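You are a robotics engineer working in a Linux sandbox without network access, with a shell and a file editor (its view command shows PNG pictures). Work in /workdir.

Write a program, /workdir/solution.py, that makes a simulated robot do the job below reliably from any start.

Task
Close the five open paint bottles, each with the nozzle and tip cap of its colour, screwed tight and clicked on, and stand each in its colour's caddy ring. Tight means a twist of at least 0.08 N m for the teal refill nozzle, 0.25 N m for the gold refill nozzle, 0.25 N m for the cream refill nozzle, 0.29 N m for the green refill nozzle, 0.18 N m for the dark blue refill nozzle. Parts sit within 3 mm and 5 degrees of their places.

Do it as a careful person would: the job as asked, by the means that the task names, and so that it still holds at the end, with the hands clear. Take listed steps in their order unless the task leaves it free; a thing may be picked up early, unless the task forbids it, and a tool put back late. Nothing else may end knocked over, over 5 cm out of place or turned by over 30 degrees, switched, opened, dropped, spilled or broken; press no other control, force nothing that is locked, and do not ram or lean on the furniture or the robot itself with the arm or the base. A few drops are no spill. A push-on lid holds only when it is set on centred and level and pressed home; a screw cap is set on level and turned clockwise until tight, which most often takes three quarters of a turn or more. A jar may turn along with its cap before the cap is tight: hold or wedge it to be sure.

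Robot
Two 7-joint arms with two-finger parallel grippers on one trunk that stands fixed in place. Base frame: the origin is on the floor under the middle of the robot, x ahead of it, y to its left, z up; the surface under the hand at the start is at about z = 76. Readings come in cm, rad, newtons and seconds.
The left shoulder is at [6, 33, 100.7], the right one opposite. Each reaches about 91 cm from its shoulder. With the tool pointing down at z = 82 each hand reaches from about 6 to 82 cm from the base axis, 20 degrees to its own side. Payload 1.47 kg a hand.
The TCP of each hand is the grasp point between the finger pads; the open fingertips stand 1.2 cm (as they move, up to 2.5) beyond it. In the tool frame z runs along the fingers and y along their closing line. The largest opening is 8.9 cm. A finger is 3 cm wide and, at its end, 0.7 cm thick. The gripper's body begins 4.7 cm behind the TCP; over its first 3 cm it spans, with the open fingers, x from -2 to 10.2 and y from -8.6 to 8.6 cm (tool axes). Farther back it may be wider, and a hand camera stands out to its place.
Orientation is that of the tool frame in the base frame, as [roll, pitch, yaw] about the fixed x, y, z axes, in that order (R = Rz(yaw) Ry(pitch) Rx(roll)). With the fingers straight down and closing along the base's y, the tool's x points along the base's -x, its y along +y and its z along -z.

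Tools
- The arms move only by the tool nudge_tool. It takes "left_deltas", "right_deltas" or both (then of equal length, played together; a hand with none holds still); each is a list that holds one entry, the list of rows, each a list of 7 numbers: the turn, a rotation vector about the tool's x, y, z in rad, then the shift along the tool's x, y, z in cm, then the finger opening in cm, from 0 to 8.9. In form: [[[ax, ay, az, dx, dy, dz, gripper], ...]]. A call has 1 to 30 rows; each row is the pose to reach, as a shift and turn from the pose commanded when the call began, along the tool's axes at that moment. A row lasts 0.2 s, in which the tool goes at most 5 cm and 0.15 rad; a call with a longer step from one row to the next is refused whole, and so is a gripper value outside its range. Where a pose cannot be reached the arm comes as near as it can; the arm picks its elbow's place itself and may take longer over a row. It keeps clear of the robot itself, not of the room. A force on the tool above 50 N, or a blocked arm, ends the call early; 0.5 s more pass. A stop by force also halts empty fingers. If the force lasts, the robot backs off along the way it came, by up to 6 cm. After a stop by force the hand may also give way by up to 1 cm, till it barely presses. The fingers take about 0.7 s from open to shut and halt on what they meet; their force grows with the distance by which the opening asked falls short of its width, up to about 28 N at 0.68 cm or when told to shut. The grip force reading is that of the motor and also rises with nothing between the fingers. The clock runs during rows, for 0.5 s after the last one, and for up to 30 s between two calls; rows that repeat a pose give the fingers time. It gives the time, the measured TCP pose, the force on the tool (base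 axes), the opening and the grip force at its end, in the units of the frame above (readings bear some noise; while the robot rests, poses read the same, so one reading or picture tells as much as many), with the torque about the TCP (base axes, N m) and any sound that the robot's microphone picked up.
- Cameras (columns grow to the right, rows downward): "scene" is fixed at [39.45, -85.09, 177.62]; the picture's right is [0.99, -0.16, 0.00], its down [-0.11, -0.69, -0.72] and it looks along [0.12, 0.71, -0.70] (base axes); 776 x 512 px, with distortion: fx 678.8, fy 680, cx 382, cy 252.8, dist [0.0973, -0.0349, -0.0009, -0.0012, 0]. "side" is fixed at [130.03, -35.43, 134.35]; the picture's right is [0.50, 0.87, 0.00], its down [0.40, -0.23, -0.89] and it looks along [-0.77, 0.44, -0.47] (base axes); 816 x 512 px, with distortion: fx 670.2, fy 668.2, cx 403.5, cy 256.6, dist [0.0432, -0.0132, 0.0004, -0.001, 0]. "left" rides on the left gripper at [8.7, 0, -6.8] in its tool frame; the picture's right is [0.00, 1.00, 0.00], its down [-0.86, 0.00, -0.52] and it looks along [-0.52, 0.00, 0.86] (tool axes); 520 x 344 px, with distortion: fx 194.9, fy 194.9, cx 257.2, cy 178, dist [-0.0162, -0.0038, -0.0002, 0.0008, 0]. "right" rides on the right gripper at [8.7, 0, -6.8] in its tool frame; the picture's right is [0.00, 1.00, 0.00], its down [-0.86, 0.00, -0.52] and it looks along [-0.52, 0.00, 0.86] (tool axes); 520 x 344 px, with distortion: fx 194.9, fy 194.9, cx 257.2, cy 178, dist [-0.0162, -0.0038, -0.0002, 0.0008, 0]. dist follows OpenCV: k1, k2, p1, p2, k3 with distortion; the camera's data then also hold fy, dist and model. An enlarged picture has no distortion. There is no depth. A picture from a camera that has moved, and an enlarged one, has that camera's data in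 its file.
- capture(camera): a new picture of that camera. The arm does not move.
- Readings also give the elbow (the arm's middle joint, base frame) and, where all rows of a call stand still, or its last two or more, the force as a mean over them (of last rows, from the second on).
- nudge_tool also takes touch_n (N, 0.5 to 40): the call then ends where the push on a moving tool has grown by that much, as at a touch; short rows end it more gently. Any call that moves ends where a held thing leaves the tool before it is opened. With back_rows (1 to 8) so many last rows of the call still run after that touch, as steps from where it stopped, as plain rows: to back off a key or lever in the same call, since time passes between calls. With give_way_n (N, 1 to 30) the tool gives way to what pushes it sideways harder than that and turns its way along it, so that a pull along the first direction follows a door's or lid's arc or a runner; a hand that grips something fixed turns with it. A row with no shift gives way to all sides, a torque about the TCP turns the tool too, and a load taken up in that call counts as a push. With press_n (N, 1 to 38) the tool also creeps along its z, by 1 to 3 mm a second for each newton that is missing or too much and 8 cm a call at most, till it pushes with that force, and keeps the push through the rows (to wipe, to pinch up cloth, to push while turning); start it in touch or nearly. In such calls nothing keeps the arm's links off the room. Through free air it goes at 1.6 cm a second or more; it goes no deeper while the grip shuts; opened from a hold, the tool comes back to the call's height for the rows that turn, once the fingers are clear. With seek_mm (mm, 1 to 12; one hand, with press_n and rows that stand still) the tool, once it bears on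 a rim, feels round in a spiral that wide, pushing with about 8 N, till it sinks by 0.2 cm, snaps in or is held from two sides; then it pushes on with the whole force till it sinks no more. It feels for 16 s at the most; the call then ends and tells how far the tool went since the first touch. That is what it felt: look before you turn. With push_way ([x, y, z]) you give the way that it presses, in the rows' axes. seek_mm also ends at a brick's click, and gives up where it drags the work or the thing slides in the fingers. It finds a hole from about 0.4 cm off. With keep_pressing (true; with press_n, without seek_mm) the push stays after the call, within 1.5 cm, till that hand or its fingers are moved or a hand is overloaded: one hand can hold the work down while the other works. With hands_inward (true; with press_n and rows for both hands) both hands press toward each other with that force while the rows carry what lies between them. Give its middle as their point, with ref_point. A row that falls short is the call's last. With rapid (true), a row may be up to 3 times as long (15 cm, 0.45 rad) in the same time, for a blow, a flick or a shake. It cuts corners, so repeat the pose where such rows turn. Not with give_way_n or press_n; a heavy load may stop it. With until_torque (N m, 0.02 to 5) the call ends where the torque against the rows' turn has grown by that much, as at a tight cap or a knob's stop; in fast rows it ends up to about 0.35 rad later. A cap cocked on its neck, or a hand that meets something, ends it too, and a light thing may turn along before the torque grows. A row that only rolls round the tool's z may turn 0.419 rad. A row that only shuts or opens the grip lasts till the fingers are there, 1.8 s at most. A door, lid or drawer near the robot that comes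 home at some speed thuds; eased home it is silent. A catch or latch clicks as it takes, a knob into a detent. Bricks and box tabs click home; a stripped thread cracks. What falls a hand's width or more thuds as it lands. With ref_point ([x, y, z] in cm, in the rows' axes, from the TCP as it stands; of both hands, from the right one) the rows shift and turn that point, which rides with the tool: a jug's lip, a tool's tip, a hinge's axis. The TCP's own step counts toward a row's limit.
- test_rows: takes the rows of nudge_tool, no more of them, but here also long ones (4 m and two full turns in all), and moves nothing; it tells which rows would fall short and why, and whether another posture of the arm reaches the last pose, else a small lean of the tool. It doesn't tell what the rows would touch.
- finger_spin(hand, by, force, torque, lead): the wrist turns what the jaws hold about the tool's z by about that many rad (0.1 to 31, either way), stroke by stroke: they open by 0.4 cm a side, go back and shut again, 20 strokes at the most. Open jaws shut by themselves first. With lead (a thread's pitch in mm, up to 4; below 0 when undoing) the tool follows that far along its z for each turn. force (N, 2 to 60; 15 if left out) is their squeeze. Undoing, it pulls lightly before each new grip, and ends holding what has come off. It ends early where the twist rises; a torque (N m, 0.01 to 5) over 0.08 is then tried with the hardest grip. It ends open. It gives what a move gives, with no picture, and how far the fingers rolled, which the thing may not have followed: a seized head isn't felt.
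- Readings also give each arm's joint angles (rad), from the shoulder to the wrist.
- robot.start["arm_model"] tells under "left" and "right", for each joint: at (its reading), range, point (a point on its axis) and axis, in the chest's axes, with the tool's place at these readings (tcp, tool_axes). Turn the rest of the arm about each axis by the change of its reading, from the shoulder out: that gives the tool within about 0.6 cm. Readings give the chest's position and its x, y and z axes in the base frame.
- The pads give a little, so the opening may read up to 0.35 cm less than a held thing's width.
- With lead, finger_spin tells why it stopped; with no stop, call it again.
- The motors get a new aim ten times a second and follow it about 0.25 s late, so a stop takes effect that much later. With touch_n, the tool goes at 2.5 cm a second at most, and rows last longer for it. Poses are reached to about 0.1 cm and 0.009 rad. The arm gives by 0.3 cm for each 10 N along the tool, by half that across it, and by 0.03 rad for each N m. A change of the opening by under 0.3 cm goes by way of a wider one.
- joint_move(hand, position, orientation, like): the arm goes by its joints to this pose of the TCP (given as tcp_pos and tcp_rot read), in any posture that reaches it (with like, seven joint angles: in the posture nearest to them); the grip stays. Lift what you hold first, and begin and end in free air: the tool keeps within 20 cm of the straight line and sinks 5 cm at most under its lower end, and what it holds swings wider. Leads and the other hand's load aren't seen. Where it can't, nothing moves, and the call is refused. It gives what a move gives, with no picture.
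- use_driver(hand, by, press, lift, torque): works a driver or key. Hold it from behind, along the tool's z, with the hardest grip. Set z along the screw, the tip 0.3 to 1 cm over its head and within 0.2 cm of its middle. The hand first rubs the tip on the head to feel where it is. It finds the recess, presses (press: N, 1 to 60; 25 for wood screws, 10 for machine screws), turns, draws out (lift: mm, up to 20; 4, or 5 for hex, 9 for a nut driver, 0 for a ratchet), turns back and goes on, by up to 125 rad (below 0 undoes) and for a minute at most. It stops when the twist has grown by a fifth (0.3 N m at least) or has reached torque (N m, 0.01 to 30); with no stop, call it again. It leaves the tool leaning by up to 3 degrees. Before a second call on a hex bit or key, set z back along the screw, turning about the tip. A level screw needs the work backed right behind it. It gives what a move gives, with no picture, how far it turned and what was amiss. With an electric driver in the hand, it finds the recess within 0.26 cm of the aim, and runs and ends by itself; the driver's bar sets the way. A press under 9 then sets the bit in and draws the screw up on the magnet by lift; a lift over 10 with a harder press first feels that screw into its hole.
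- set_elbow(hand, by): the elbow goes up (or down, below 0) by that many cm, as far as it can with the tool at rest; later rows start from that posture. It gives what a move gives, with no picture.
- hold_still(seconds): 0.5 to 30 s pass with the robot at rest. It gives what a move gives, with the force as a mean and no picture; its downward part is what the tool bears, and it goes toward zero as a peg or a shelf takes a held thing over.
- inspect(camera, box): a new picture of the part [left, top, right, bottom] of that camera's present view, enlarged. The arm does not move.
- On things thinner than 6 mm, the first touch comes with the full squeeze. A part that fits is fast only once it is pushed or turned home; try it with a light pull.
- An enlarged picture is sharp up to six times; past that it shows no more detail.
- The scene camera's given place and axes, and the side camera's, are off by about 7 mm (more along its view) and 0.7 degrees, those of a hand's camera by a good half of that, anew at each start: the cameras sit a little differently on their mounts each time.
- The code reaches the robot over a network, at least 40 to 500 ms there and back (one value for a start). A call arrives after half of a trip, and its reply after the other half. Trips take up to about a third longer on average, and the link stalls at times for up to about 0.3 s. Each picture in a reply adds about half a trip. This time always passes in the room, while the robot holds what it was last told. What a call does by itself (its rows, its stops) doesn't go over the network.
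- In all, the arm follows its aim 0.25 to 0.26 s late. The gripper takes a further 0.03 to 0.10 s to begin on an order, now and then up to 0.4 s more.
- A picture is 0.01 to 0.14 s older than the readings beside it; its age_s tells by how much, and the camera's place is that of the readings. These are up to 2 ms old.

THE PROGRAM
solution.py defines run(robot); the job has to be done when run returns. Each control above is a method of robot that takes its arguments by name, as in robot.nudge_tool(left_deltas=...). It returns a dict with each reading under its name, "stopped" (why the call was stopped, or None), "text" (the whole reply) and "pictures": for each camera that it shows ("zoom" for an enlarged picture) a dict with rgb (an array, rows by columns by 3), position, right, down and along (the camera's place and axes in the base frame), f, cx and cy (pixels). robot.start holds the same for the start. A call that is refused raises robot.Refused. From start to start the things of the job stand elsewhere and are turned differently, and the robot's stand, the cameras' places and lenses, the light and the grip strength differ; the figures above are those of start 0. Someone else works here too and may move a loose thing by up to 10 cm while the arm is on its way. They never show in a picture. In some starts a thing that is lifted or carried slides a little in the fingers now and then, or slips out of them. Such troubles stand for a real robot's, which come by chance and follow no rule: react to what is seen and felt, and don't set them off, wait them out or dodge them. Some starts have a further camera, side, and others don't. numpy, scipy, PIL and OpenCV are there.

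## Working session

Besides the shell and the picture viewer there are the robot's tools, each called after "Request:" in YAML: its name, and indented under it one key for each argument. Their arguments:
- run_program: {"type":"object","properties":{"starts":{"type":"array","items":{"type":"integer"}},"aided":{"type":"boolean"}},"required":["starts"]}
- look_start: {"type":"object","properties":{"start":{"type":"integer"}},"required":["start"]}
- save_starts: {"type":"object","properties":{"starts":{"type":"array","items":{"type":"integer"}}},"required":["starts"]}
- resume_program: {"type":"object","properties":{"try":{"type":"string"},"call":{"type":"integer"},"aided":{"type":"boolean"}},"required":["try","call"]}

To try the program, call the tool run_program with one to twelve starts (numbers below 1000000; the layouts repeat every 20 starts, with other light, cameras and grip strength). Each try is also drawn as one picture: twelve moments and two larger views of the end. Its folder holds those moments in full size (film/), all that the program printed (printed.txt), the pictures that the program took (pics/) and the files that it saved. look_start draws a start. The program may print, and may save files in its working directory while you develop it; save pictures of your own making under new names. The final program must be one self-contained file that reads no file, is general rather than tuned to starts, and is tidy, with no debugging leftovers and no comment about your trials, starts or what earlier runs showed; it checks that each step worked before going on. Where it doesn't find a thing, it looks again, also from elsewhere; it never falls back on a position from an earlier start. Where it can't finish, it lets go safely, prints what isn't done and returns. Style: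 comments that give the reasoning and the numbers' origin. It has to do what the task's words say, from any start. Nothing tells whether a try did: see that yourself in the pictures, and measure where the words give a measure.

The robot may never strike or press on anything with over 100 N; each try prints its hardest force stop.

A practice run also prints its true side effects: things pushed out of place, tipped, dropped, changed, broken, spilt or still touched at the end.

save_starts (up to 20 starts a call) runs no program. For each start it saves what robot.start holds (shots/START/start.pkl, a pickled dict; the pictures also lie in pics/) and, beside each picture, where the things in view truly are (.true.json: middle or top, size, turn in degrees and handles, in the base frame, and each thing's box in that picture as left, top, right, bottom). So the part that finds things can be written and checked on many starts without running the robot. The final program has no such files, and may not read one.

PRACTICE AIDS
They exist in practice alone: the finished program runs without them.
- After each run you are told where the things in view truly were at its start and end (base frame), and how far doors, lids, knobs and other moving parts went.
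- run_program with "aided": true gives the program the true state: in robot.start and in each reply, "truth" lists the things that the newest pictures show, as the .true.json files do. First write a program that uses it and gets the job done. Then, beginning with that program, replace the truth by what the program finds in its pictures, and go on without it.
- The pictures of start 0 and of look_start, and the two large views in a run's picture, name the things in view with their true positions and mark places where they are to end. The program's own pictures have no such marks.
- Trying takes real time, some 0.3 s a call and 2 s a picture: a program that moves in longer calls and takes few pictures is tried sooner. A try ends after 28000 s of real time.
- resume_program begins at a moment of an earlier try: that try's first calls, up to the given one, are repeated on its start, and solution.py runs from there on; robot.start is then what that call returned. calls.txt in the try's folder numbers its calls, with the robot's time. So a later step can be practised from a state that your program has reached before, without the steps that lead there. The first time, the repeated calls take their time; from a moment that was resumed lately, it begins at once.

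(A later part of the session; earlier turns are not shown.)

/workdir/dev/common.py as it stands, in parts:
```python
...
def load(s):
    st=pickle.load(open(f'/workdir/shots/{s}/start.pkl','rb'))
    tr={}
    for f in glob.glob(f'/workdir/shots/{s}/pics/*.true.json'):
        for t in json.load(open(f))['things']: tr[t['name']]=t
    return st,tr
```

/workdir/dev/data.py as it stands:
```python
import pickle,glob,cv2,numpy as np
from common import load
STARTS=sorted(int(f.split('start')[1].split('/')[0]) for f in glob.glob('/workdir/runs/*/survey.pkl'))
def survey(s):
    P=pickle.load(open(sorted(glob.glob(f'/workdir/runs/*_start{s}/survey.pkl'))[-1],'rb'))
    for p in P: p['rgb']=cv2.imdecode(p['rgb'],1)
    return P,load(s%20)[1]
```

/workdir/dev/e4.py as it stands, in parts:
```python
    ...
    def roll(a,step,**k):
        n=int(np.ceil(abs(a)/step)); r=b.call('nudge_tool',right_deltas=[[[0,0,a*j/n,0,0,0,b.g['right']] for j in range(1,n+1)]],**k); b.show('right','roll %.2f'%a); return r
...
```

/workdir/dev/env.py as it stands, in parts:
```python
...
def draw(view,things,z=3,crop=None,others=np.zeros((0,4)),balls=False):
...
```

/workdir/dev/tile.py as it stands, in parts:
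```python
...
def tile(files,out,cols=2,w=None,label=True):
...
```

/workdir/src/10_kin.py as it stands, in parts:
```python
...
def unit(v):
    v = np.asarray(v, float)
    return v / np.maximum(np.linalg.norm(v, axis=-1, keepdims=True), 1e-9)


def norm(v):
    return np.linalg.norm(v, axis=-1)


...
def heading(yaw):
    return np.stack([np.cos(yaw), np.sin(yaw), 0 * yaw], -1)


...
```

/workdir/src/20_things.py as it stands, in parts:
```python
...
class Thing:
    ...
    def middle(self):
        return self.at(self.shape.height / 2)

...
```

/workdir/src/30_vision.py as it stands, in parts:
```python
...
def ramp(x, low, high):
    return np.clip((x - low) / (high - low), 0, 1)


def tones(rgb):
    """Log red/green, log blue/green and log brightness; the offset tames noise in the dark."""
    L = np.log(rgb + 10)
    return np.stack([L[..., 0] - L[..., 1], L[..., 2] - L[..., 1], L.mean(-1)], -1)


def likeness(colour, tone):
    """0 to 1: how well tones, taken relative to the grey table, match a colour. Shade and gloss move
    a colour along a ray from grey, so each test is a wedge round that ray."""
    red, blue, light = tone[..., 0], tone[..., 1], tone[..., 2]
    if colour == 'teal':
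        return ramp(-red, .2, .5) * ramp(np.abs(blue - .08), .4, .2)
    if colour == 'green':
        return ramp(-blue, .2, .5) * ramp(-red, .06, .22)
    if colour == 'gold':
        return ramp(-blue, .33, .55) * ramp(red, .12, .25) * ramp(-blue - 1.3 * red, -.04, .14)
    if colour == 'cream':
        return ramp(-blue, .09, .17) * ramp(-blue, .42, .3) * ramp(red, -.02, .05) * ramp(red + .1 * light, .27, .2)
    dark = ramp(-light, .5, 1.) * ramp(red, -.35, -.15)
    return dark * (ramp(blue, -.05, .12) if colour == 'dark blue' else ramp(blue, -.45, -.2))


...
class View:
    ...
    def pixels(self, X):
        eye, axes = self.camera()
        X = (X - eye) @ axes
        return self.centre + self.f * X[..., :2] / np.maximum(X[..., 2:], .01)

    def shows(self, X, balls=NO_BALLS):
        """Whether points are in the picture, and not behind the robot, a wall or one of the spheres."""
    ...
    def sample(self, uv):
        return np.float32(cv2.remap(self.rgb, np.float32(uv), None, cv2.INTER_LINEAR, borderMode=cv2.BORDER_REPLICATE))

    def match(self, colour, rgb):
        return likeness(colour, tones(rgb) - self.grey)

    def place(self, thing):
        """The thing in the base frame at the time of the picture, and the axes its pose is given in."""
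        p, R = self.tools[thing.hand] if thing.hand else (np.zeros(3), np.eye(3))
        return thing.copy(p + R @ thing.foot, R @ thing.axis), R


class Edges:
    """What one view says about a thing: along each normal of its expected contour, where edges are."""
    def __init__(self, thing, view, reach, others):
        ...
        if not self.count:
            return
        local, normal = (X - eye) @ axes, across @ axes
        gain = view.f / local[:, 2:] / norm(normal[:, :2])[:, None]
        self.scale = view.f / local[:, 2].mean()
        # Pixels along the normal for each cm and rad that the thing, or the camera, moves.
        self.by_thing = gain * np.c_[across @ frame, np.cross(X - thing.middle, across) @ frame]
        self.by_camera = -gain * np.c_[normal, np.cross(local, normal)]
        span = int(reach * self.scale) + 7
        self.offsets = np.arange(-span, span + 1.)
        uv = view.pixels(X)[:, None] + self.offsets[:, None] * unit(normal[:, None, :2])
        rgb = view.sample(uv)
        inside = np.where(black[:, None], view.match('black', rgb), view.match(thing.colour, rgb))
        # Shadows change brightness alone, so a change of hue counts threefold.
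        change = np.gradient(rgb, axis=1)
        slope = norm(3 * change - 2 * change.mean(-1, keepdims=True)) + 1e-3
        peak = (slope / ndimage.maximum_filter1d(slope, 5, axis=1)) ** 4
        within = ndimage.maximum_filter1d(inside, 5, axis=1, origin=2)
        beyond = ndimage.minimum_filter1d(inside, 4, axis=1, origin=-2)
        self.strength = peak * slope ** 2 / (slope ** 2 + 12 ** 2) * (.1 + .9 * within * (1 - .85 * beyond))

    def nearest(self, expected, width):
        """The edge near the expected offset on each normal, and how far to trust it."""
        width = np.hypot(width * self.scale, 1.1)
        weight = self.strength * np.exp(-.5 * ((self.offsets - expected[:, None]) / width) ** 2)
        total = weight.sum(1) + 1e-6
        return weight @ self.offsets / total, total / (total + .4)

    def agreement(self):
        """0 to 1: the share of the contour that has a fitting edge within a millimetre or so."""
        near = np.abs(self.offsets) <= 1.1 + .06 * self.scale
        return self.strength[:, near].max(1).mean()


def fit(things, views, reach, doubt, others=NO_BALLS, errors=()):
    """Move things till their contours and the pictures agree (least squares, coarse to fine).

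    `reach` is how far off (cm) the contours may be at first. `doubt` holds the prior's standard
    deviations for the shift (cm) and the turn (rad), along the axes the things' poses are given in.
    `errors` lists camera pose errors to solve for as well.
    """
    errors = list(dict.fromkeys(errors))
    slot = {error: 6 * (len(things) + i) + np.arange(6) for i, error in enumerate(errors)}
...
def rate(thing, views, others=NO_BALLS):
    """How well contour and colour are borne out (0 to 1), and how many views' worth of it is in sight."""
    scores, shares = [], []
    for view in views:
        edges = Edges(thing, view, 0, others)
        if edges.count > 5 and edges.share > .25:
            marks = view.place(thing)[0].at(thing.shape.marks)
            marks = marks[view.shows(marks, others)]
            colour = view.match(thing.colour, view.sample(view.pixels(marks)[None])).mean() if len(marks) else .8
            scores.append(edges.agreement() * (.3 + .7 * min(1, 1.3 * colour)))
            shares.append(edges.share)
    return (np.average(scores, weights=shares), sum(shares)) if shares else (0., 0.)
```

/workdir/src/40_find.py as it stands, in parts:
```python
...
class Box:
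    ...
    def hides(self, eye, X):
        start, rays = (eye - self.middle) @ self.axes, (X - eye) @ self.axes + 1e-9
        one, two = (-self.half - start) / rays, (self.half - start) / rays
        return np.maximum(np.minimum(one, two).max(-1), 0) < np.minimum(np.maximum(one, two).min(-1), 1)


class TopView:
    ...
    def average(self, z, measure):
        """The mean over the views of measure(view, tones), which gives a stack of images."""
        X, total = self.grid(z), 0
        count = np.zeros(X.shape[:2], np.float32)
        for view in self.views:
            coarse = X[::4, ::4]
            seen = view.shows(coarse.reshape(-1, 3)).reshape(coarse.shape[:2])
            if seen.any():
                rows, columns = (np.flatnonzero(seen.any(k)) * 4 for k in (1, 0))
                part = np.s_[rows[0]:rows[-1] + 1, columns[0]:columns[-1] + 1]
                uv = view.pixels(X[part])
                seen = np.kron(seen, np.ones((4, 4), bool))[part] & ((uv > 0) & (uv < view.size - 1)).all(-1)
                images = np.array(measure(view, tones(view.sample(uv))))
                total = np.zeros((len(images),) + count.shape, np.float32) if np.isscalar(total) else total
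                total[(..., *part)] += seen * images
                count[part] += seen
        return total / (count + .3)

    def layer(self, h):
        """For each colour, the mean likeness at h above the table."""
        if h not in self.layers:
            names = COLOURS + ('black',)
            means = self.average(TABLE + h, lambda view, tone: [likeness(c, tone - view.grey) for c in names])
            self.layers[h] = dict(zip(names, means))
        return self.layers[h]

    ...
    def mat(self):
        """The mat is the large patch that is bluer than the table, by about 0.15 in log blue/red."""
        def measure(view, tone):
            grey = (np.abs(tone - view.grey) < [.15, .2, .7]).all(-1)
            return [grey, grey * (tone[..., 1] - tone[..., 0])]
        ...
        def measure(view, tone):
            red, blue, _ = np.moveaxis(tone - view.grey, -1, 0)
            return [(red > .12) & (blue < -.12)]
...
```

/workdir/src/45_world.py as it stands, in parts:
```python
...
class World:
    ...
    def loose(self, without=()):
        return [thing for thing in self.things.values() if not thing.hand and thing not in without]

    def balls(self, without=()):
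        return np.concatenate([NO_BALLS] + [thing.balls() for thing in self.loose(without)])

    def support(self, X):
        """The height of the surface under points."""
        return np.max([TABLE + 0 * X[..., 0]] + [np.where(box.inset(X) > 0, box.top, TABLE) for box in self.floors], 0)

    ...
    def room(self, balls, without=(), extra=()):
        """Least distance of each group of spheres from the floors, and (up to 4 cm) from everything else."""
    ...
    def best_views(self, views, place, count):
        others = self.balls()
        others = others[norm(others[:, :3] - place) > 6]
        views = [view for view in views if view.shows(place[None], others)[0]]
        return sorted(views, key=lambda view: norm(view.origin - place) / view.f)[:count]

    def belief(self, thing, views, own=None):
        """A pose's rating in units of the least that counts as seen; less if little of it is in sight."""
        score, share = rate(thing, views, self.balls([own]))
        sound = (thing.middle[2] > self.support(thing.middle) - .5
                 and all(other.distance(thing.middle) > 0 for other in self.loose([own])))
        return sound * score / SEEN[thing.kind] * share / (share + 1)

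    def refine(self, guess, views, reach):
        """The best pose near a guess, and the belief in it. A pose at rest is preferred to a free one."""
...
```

View /workdir/v/a.png

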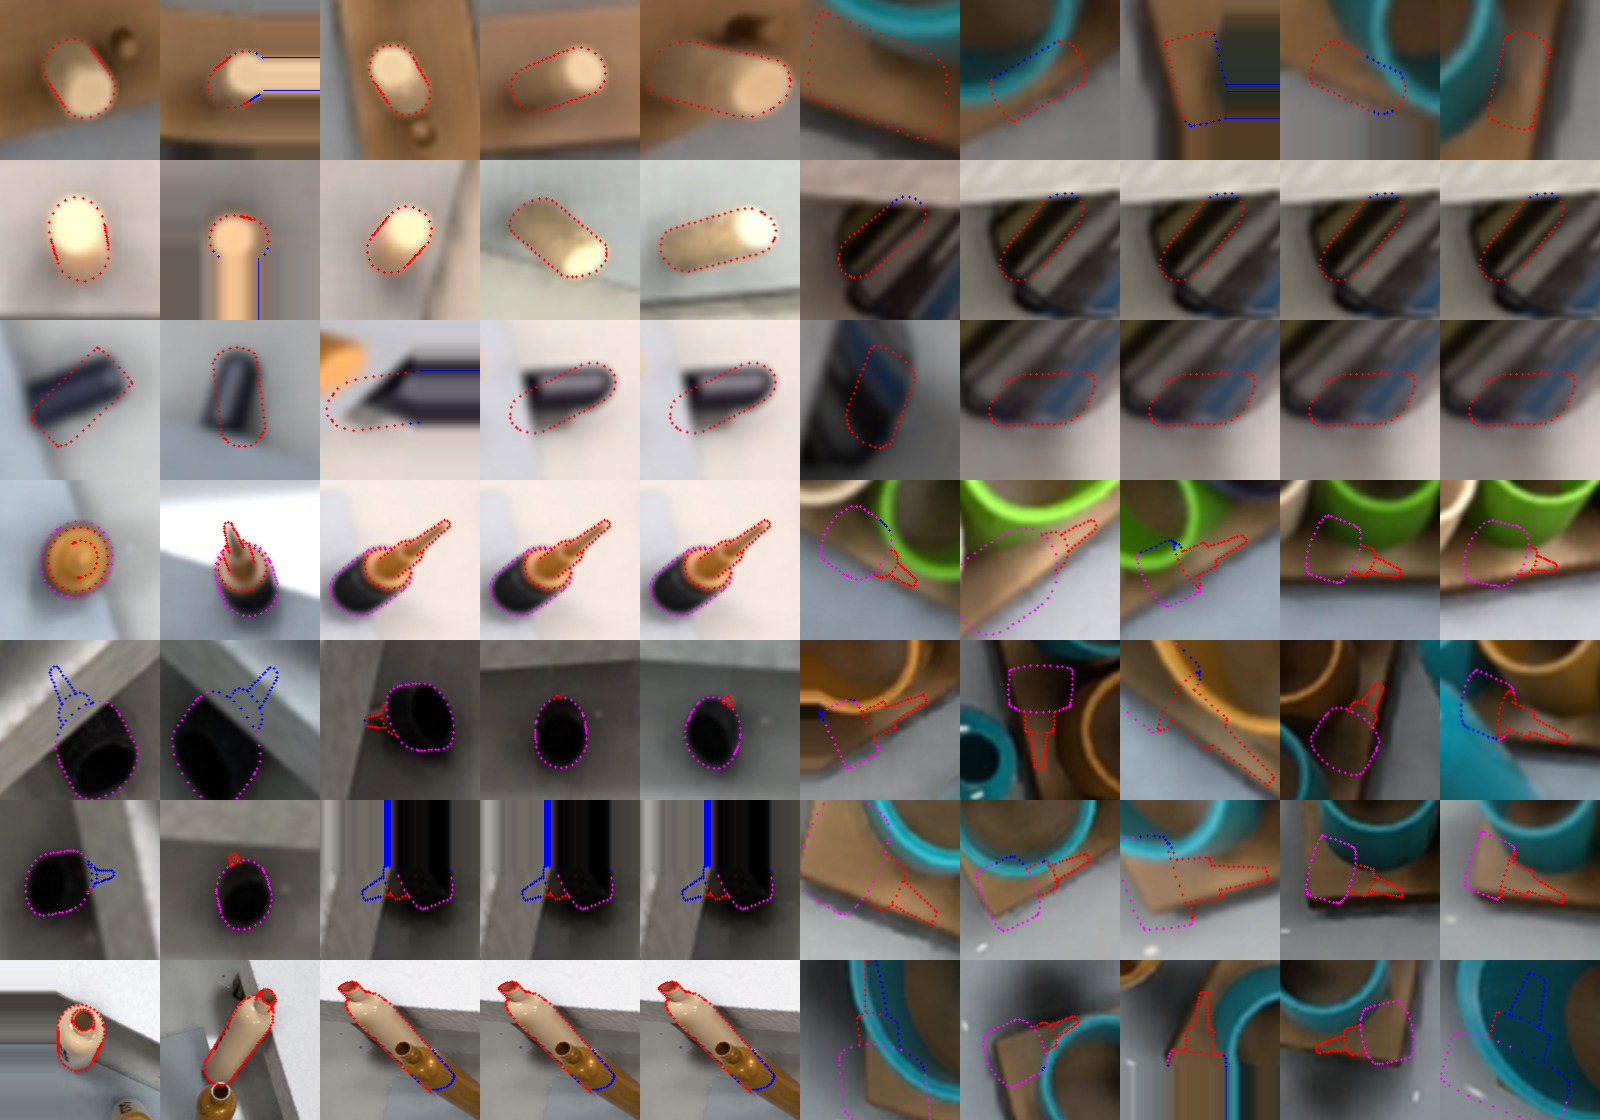

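```bash
cd /workdir && cat > dev/t_rate.py <<'E'
exec(open('/workdir/dev/env.py').read())
import collections
res=collections.defaultdict(list)
for s in STARTS:
    W,V,F=pickle.load(open(f'/tmp/hyp{s}.pkl','rb'))
    for v in V: v.walls=W.walls+W.floors
    for t in W.loose():
        if t.kind!='ring': res[t.kind,t.colour if t.colour in('cream','dark blue') else 'other','T'].append((W.belief(t,W.best_views(V,t.middle,10),t),s))
    for t in F: res[t.kind,t.colour,'F'].append((W.belief(t,W.best_views(V,t.middle,10)),s))
for k in sorted(res):
    r=sorted(res[k],reverse=k[2]=='F'); print(k,' '.join('%.2f(%d)'%x for x in r[:6]),'med %.2f'%np.median([x[0] for x in r]))
E
python dev/t_rate.py; python - <<'E'
p='/workdir/src/30_vision.py'; s=open(p).read()
a=s.index("        inside = np.where(black[:, None]"); b=s.index("    def nearest(")
s=s[:a]+'''        inside = np.where(black[:, None], view.match('black', rgb), view.match(thing.colour, rgb))
        # Shadows change brightness alone, so a change of hue counts threefold.
        change = np.gradient(rgb, axis=1)
        slope = norm(3 * change - 2 * change.mean(-1, keepdims=True)) + 1e-3
        peak = (slope / ndimage.maximum_filter1d(slope, 5, axis=1)) ** 4
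        within = ndimage.maximum_filter1d(inside, 5, axis=1, origin=2)
        beyond = ndimage.minimum_filter1d(inside, 4, axis=1, origin=-2)
        # In deep shade all is dark; a dark thing then stands out by being darker still.
        dark = black | (thing.colour == 'dark blue')
        light = np.log(rgb.mean(-1) + 10)
        beyond[dark] *= ramp(np.roll(light, -3, 1) - np.roll(light, 3, 1), .5, .1)[dark]
        faint = np.minimum(12, 3 + .1 * rgb.mean(-1))
        self.strength = peak * slope ** 2 / (slope ** 2 + faint ** 2) * (.1 + .9 * within * (1 - .85 * beyond))
        self.black, self.normal = black, unit(normal[:, :2])
        self.filled = inside[:, span - 6:span - 1].max(1)

'''+s[b:]
a=s.index("    def agreement("); b=s.index("def fit(")
s=s[:a]+'''    def agreement(self):
        """0 to 1: how much of the contour has a fitting edge within a millimetre or so. The weakest side
        counts extra, for a long straight edge of something else fits one or two sides only."""
        hits = self.strength[:, np.abs(self.offsets) <= 1.1 + .06 * self.scale].max(1)
        sides = np.maximum(self.normal @ heading(np.arange(8) * np.pi / 4)[:, :2].T, 0) ** 2
        weakest = np.min((hits @ sides + hits.mean()) / (sides.sum(0) + 1))
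        collar = self.filled[self.black].mean() if self.black.sum() > 5 else 1
        return hits.mean() ** .7 * weakest ** .3 * ramp(collar, -.1, .7)


'''+s[b:]
a=s.index("            marks = view.place(thing)[0].at("); b=s.index("            shares.append(")
s=s[:a]+'''            marks = view.place(thing)[0].at(thing.shape.marks)
            marks = marks[view.shows(marks, others)]
            # Where only a nozzle's collar is in sight, its colour is neither proved nor disproved.
            colour = .6
            if len(marks) and edges.black.mean() < .85:
                colour = np.sort(view.match(thing.colour, view.sample(view.pixels(marks)[None]), True)[0])[-2:].mean()
            scores.append(edges.agreement() * (.15 + .85 * min(1, 1.3 * colour)))
'''+s[b:]
s=s.replace('''    def match(self, colour, rgb):
        return likeness(colour, tones(rgb) - self.grey)''','''    def match(self, colour, rgb, lit=False):
        return likeness(colour, tones(rgb) - self.grey, lit)''')
s=s.replace("def likeness(colour, tone):","def likeness(colour, tone, lit=False):").replace('''so each test is a wedge round that ray."""''','''so each test is a wedge round that ray. Shaded cream
    looks like wood, so `lit` asks for cream that is about as bright as the table."""''')
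s=s.replace("""        return ramp(-blue, .09, .17) * ramp(-blue, .42, .3) * ramp(red, -.02, .05) * ramp(red + .1 * light, .27, .2)
""","""        hue = ramp(-blue, .09, .17) * ramp(-blue, .42, .3) * ramp(red, -.02, .05) * ramp(red + .1 * light, .27, .2)
        return hue * ramp(light, -.5, -.05) if lit else hue
""")
open(p,'w').write(s)
p='/workdir/src/40_find.py'; s=open(p).read()
s=s.replace('''        start, rays = (eye - self.middle) @ self.axes, (X - eye) @ self.axes + 1e-9
        one, two = (-self.half - start) / rays, (self.half - start) / rays''','''        start, rays = (eye - self.middle) @ self.axes, (X - eye) @ self.axes + 1e-9
        half = self.half - .25
        one, two = (-half - start) / rays, (half - start) / rays''')
s=s.replace("[likeness(c, tone - view.grey) for c in names]","[likeness(c, tone - view.grey, True) for c in names]")
open(p,'w').write(s)
E
echo; python dev/t_rate.py
```

```text
('bottle', 'cream', 'T') 2.27(137) 2.43(123) 2.49(126) 2.50(130) 2.55(132) 2.61(136) med 2.52
('bottle', 'dark blue', 'T') 1.85(137) 1.87(126) 1.95(132) 2.02(130) 2.09(123) 2.22(121) med 2.06
('bottle', 'other', 'T') 1.76(126) 1.91(134) 1.96(130) 1.98(136) 2.00(136) 2.03(132) med 2.36
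('cap', 'cream', 'F') 1.15(130) 1.15(130) 1.11(134) 1.11(130) 1.08(126) 1.04(132) med 0.85
('cap', 'cream', 'T') 0.96(134) 1.02(121) 1.24(126) 1.29(130) 1.47(123) 1.52(132) med 1.38
('cap', 'dark blue', 'F') 0.87(136) 0.81(126) 0.78(132) 0.74(130) 0.73(130) 0.62(137) med 0.41
('cap', 'dark blue', 'T') 0.84(130) 1.48(123) 1.75(132) 1.76(126) 1.78(137) 1.81(121) med 1.77
('cap', 'other', 'T') 1.28(130) 1.76(136) 1.77(130) 1.80(136) 1.82(132) 1.82(137) med 1.86
('nozzle', 'cream', 'F') 1.50(126) 1.11(121) 1.09(126) 1.06(132) 1.03(130) 0.97(134) med 0.71
('nozzle', 'cream', 'T') 0.44(132) 0.64(123) 1.81(130) 1.82(126) 1.89(134) 2.01(121) med 1.86
('nozzle', 'dark blue', 'F') 1.41(136) 1.18(126) 1.15(126) 1.05(130) 1.05(121) 1.04(132) med 0.57
('nozzle', 'dark blue', 'T') 2.07(137) 2.14(132) 2.21(121) 2.23(130) 2.34(136) 2.35(126) med 2.28
('nozzle', 'other', 'T') 1.35(130) 1.49(134) 1.76(132) 1.78(132) 1.79(136) 1.91(137) med 2.03

('bottle', 'cream', 'T') 1.85(132) 1.91(137) 1.97(136) 2.17(121) 2.20(123) 2.22(126) med 2.19
('bottle', 'dark blue', 'T') 1.79(130) 1.81(137) 1.92(126) 2.09(132) 2.09(123) 2.19(134) med 2.09
('bottle', 'other', 'T') 1.47(126) 1.64(130) 1.70(134) 1.71(136) 1.74(132) 1.79(136) med 2.14
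('cap', 'cream', 'F') 1.00(130) 0.98(126) 0.93(132) 0.67(123) 0.59(123) 0.55(130) med 0.28
('cap', 'cream', 'T') 0.78(134) 0.94(121) 1.11(126) 1.18(130) 1.33(132) 1.38(123) med 1.25
('cap', 'dark blue', 'F') 1.10(136) 0.73(132) 0.63(132) 0.63(121) 0.60(137) 0.60(130) med 0.34
('cap', 'dark blue', 'T') 0.65(130) 1.33(123) 1.63(126) 1.74(137) 1.75(121) 1.75(136) med 1.75
('cap', 'other', 'T') 1.17(130) 1.68(130) 1.74(123) 1.76(136) 1.77(136) 1.78(137) med 1.86
('nozzle', 'cream', 'F') 0.47(137) 0.39(134) 0.37(130) 0.32(126) 0.24(126) 0.24(132) med 0.09
('nozzle', 'cream', 'T') 0.33(132) 0.89(130) 0.97(126) 1.01(134) 1.11(121) 1.19(136) med 1.06
('nozzle', 'dark blue', 'F') 1.53(136) 1.25(121) 1.23(132) 1.18(126) 1.08(130) 0.98(134) med 0.47
('nozzle', 'dark blue', 'T') 2.18(137) 2.26(130) 2.34(121) 2.35(126) 2.36(132) 2.41(136) med 2.36
('nozzle', 'other', 'T') 0.75(130) 0.80(132) 0.82(136) 0.83(130) 0.88(123) 0.89(121) med 1.04
```

```bash
cd /workdir && cat > /tmp/v.py <<'E'
exec(open('/workdir/dev/env.py').read())
rows=[]
def row(W,V,t):
    vs=W.best_views(V,t.middle,10); z=3 if t.kind=='cap' else 2
    o=W.balls([t])
    print(t,t.middle,[('%.2f'%rate(t,[v],o)[0]) for v in vs],[ '%.2f'%e.filled[e.black].mean() for e in [Edges(t,v,0,o) for v in vs] if e.count and e.black.any()])
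    return [draw(vs[min(j,len(vs)-1)],[t],z,160,o) for j in (0,1,2,3,4)]
for s,k,c,true in [(130,'cap','cream',0),(126,'cap','cream',0),(132,'cap','cream',0),(136,'cap','dark blue',0),(136,'nozzle','dark blue',0),(121,'nozzle','dark blue',0),(134,'cap','cream',1),(132,'nozzle','cream',1),(130,'cap','dark blue',1),(132,'nozzle','gold',1)]:
    W,V,F=pickle.load(open(f'/tmp/hyp{s}.pkl','rb'))
    for v in V: v.walls=W.walls+W.floors
    f=[t for t in F if (t.kind,t.colour)==(k,c)]
    rows+=row(W,V,W.things[k,c] if true else max(f,key=lambda t:W.belief(t,W.best_views(V,t.middle,10))))
tile(rows,'v/a.png',10)
E
python /tmp/v.py
```

```text
cream cap [ 48.61 -40.14  77.41] ['0.61', '0.34', '0.51', '0.43', '0.53', '0.69', '0.53', '0.67'] []
cream cap [ 49.76 -39.37  77.4 ] ['0.61', '0.33', '0.25', '0.52', '0.37', '0.62', '0.73', '0.68', '0.68'] []
cream cap [ 44.92 -39.73  77.41] ['0.66', '0.36', '0.53', '0.31', '0.93', '0.34', '0.64'] []
dark blue cap [ 71.38 -31.73  76.61] ['0.71', '0.71', '0.53', '0.52'] []
dark blue nozzle [ 71.7  -31.52  76.45] ['0.39', '0.42', '0.55', '0.57'] ['0.77', '0.88', '0.94', '0.92']
dark blue nozzle [ 77.45 -37.25  76.45] ['0.40', '0.42', '0.46', '0.35'] ['0.88', '0.91', '0.98', '0.96']
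cream cap [ 43.36 -32.03  77.93] ['0.04', '0.08', '0.76', '0.08', '0.21', '0.73', '0.84', '0.47'] []
cream nozzle [ 76.89 -11.17  76.89] ['0.09', '0.10', '0.11', '0.12', '0.06'] ['1.00', '1.00', '1.00', '1.00', '1.00']
dark blue cap [ 59.19 -44.85  76.62] ['0.30', '0.34', '0.46', '0.37', '0.32', '0.34'] []
gold nozzle [ 65.3  -33.4   78.98] ['0.11', '0.08', '0.21', '0.39', '0.44', '0.61'] ['0.17', '0.06', '0.26', '0.53', '0.56', '0.61']
```

View /workdir/v/a.png

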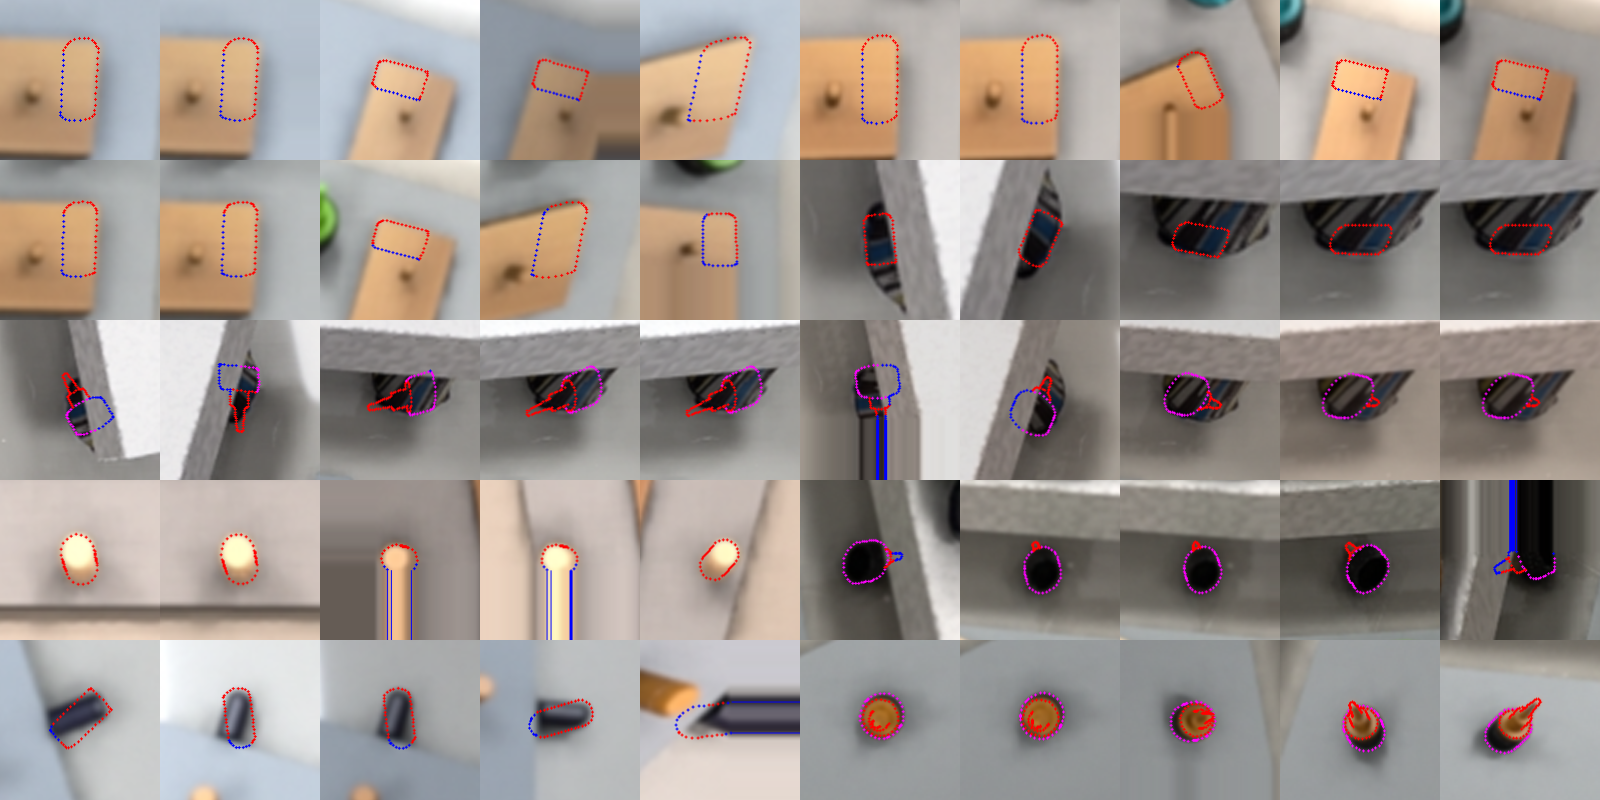

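```bash
cd /workdir && python - <<'E'
p='/workdir/src/30_vision.py'; s=open(p).read()
a=s.index("    def agreement("); b=s.index("def fit(")
s=s[:a]+'''    def agreement(self):
        """0 to 1: how much of the contour has a fitting edge within a millimetre or so, beyond what the
        texture just outside would give by chance. The weakest side counts extra, for a straight edge of
        something else fits one or two sides only."""
        near = 1.1 + .06 * self.scale
        hits, chance = (self.strength[:, np.abs(self.offsets - shift) <= near].max(1) for shift in (0, 6.5))
        hits = np.maximum(hits - chance, 0)
        sides = np.maximum(self.normal @ heading(np.arange(8) * np.pi / 4)[:, :2].T, 0) ** 2
        sides = np.c_[sides, self.black]
        return hits.mean() ** .6 * np.min((hits @ sides + hits.mean()) / (sides.sum(0) + 1)) ** .4


'''+s[b:]
s=s.replace("        self.filled = inside[:, span - 6:span - 1].max(1)\n","").replace("edges.black.mean() < .85","edges.black.mean() < .68")
s=s.replace("span = int(reach * self.scale) + 7","span = int(reach * self.scale) + 9")
s=s.replace('''        return likeness(colour, tones(rgb) - self.grey, lit)''','''        like = likeness(colour, tones(rgb) - self.grey, lit)
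        # Cream in full light is overexposed, which bleaches it to pale yellow.
        return np.maximum(like, (rgb[..., 0] > 249) & (rgb[..., 1] > 235) & (rgb[..., 2] < 238)) if colour == 'cream' else like''')
open(p,'w').write(s)
p='/workdir/src/40_find.py'; s=open(p).read()
s=s.replace("measure(view, tones(view.sample(uv)))","measure(view, view.sample(uv))").replace("measure(view, tones), which","measure(view, rgb), which")
s=s.replace("lambda view, tone: [likeness(c, tone - view.grey, True) for c in names]","lambda view, rgb: view.matches(names, rgb, True)")
s=s.replace('''        def measure(view, tone):
            grey =''','''        def measure(view, rgb):
            tone = tones(rgb)
            grey =''').replace('''        def measure(view, tone):
            red, blue, _ = np.moveaxis(tone - view.grey''','''        def measure(view, rgb):
            red, blue, _ = np.moveaxis(tones(rgb) - view.grey''')
open(p,'w').write(s)
p='/workdir/src/30_vision.py'; s=open(p).read()
a=s.index("    def match(self"); b=s.index("    def place(")
s=s[:a]+'''    def matches(self, colours, rgb, lit=False):
        tone = tones(rgb) - self.grey
        # Cream in full light is overexposed, which bleaches it to pale yellow.
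        bleached = (rgb[..., 0] > 249) & (rgb[..., 1] > 235) & (rgb[..., 2] < 238)
        return [np.maximum(likeness(colour, tone, lit), bleached & (colour == 'cream')) for colour in colours]

'''+s[b:]
s=s.replace("np.where(black[:, None], view.match('black', rgb), view.match(thing.colour, rgb))","np.where(black[:, None], *view.matches(('black', thing.colour), rgb))")
s=s.replace("np.sort(view.match(thing.colour, view.sample(view.pixels(marks)[None]), True)[0])[-2:].mean()","np.sort(view.matches([thing.colour], view.sample(view.pixels(marks)[None]), True), None)[-2:].mean()")
open(p,'w').write(s)
p='/workdir/src/45_world.py'; s=open(p).read()
s=s.replace("""        sound = (thing.middle[2] > self.support(thing.middle) - .5
""","""        sound = (self.room(thing.balls())[0] > -.55
""")
open(p,'w').write(s)
E
python dev/t_rate.py
```

```text
('bottle', 'cream', 'T') 1.68(132) 1.74(136) 1.76(137) 1.98(123) 2.01(121) 2.04(126) med 2.00
('bottle', 'dark blue', 'T') 1.49(137) 1.50(130) 1.63(126) 1.78(123) 1.82(132) 1.87(134) med 1.80
('bottle', 'other', 'T') 1.23(126) 1.40(130) 1.49(134) 1.49(136) 1.50(132) 1.62(136) med 1.95
('cap', 'cream', 'F') 0.34(130) 0.33(126) 0.31(130) 0.28(132) 0.28(130) 0.28(126) med 0.15
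('cap', 'cream', 'T') 0.66(121) 1.44(123) 1.54(130) 1.54(126) 1.59(137) 1.61(132) med 1.56
('cap', 'dark blue', 'F') 0.83(136) 0.51(130) 0.50(132) 0.47(132) 0.47(126) 0.46(132) med 0.29
('cap', 'dark blue', 'T') 0.57(130) 1.20(123) 1.56(126) 1.68(136) 1.70(132) 1.70(137) med 1.69
('cap', 'other', 'T') 1.10(130) 1.59(130) 1.69(123) 1.71(136) 1.71(136) 1.73(121) med 1.82
('nozzle', 'cream', 'F') 0.57(134) 0.51(137) 0.29(132) 0.28(126) 0.23(130) 0.21(130) med 0.09
('nozzle', 'cream', 'T') 0.45(132) 1.12(130) 1.26(126) 1.26(134) 1.41(121) 1.41(123) med 1.34
('nozzle', 'dark blue', 'F') 1.16(136) 0.89(121) 0.84(136) 0.80(132) 0.78(130) 0.77(132) med 0.39
('nozzle', 'dark blue', 'T') 1.83(137) 1.84(132) 1.96(130) 1.99(121) 2.03(123) 2.05(136) med 2.01
('nozzle', 'other', 'T') 1.13(130) 1.34(132) 1.35(134) 1.48(130) 1.49(136) 1.49(132) med 1.68
```

```bash
cd /workdir && cat > /tmp/v.py <<'E'
exec(open('/workdir/dev/env.py').read())
rows=[]
for s,k,c in [(132,'nozzle','cream'),(130,'cap','dark blue'),(121,'cap','cream')]:
    W,V,F=pickle.load(open(f'/tmp/hyp{s}.pkl','rb'))
    for v in V: v.walls=W.walls+W.floors
    t=W.things[k,c]; vs=W.best_views(V,t.middle,10); o=W.balls([t])
    for i in range(3):
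        b,n=W.refine(t,vs,.5); t.foot,t.axis=n.foot,n.axis; print(b,t.middle,t.axis)
    print([('%.2f'%rate(t,[v],o)[0]) for v in vs],['%.2f %.2f'%(e.agreement(),e.black.mean()) for e in [Edges(t,v,0,o) for v in vs] if e.count])
    rows+=[draw(vs[min(j,len(vs)-1)],[t],5,260,o) for j in (0,1,2,3,4,5)]
tile(rows,'v/a.png',6)
E
python /tmp/v.py
```

```text
1.0410906398574498 [ 77.13 -11.34  76.52] [ 0.92  0.06 -0.38]
1.0438779927800084 [ 77.13 -11.34  76.52] [ 0.92  0.06 -0.38]
1.042434867501104 [ 77.13 -11.34  76.52] [ 0.92  0.06 -0.38]
['0.35', '0.48', '0.52', '0.09', '0.03'] ['0.43 0.72', '0.59 0.78', '0.64 0.78', '0.58 0.64', '0.22 0.51']
0.762269487245477 [ 59.41 -44.7   76.61] [-0.01  1.    0.  ]
0.7623616401934488 [ 59.41 -44.7   76.61] [-0.01  1.    0.  ]
0.7624603042509804 [ 59.41 -44.7   76.61] [-0.01  1.    0.  ]
['0.91', '0.15', '0.33', '0.30', '0.00', '0.48'] ['0.91 0.00', '0.47 0.00', '0.56 0.00', '0.40 0.00', '0.62 0.00', '0.48 0.00']
0.6433223446592499 [ 43.72 -17.81  78.74] [ 0. -0.  1.]
0.6421871255316954 [ 43.72 -17.81  78.74] [ 0. -0.  1.]
0.6434124372259743 [ 43.72 -17.81  78.74] [ 0. -0.  1.]
['0.70', '0.15', '0.08', '0.26', '0.34', '0.39', '0.07', '0.56'] ['0.70 0.00', '0.15 0.00', '0.08 0.00', '0.26 0.00', '0.34 0.00', '0.39 0.00', '0.07 0.00', '0.56 0.00']
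```

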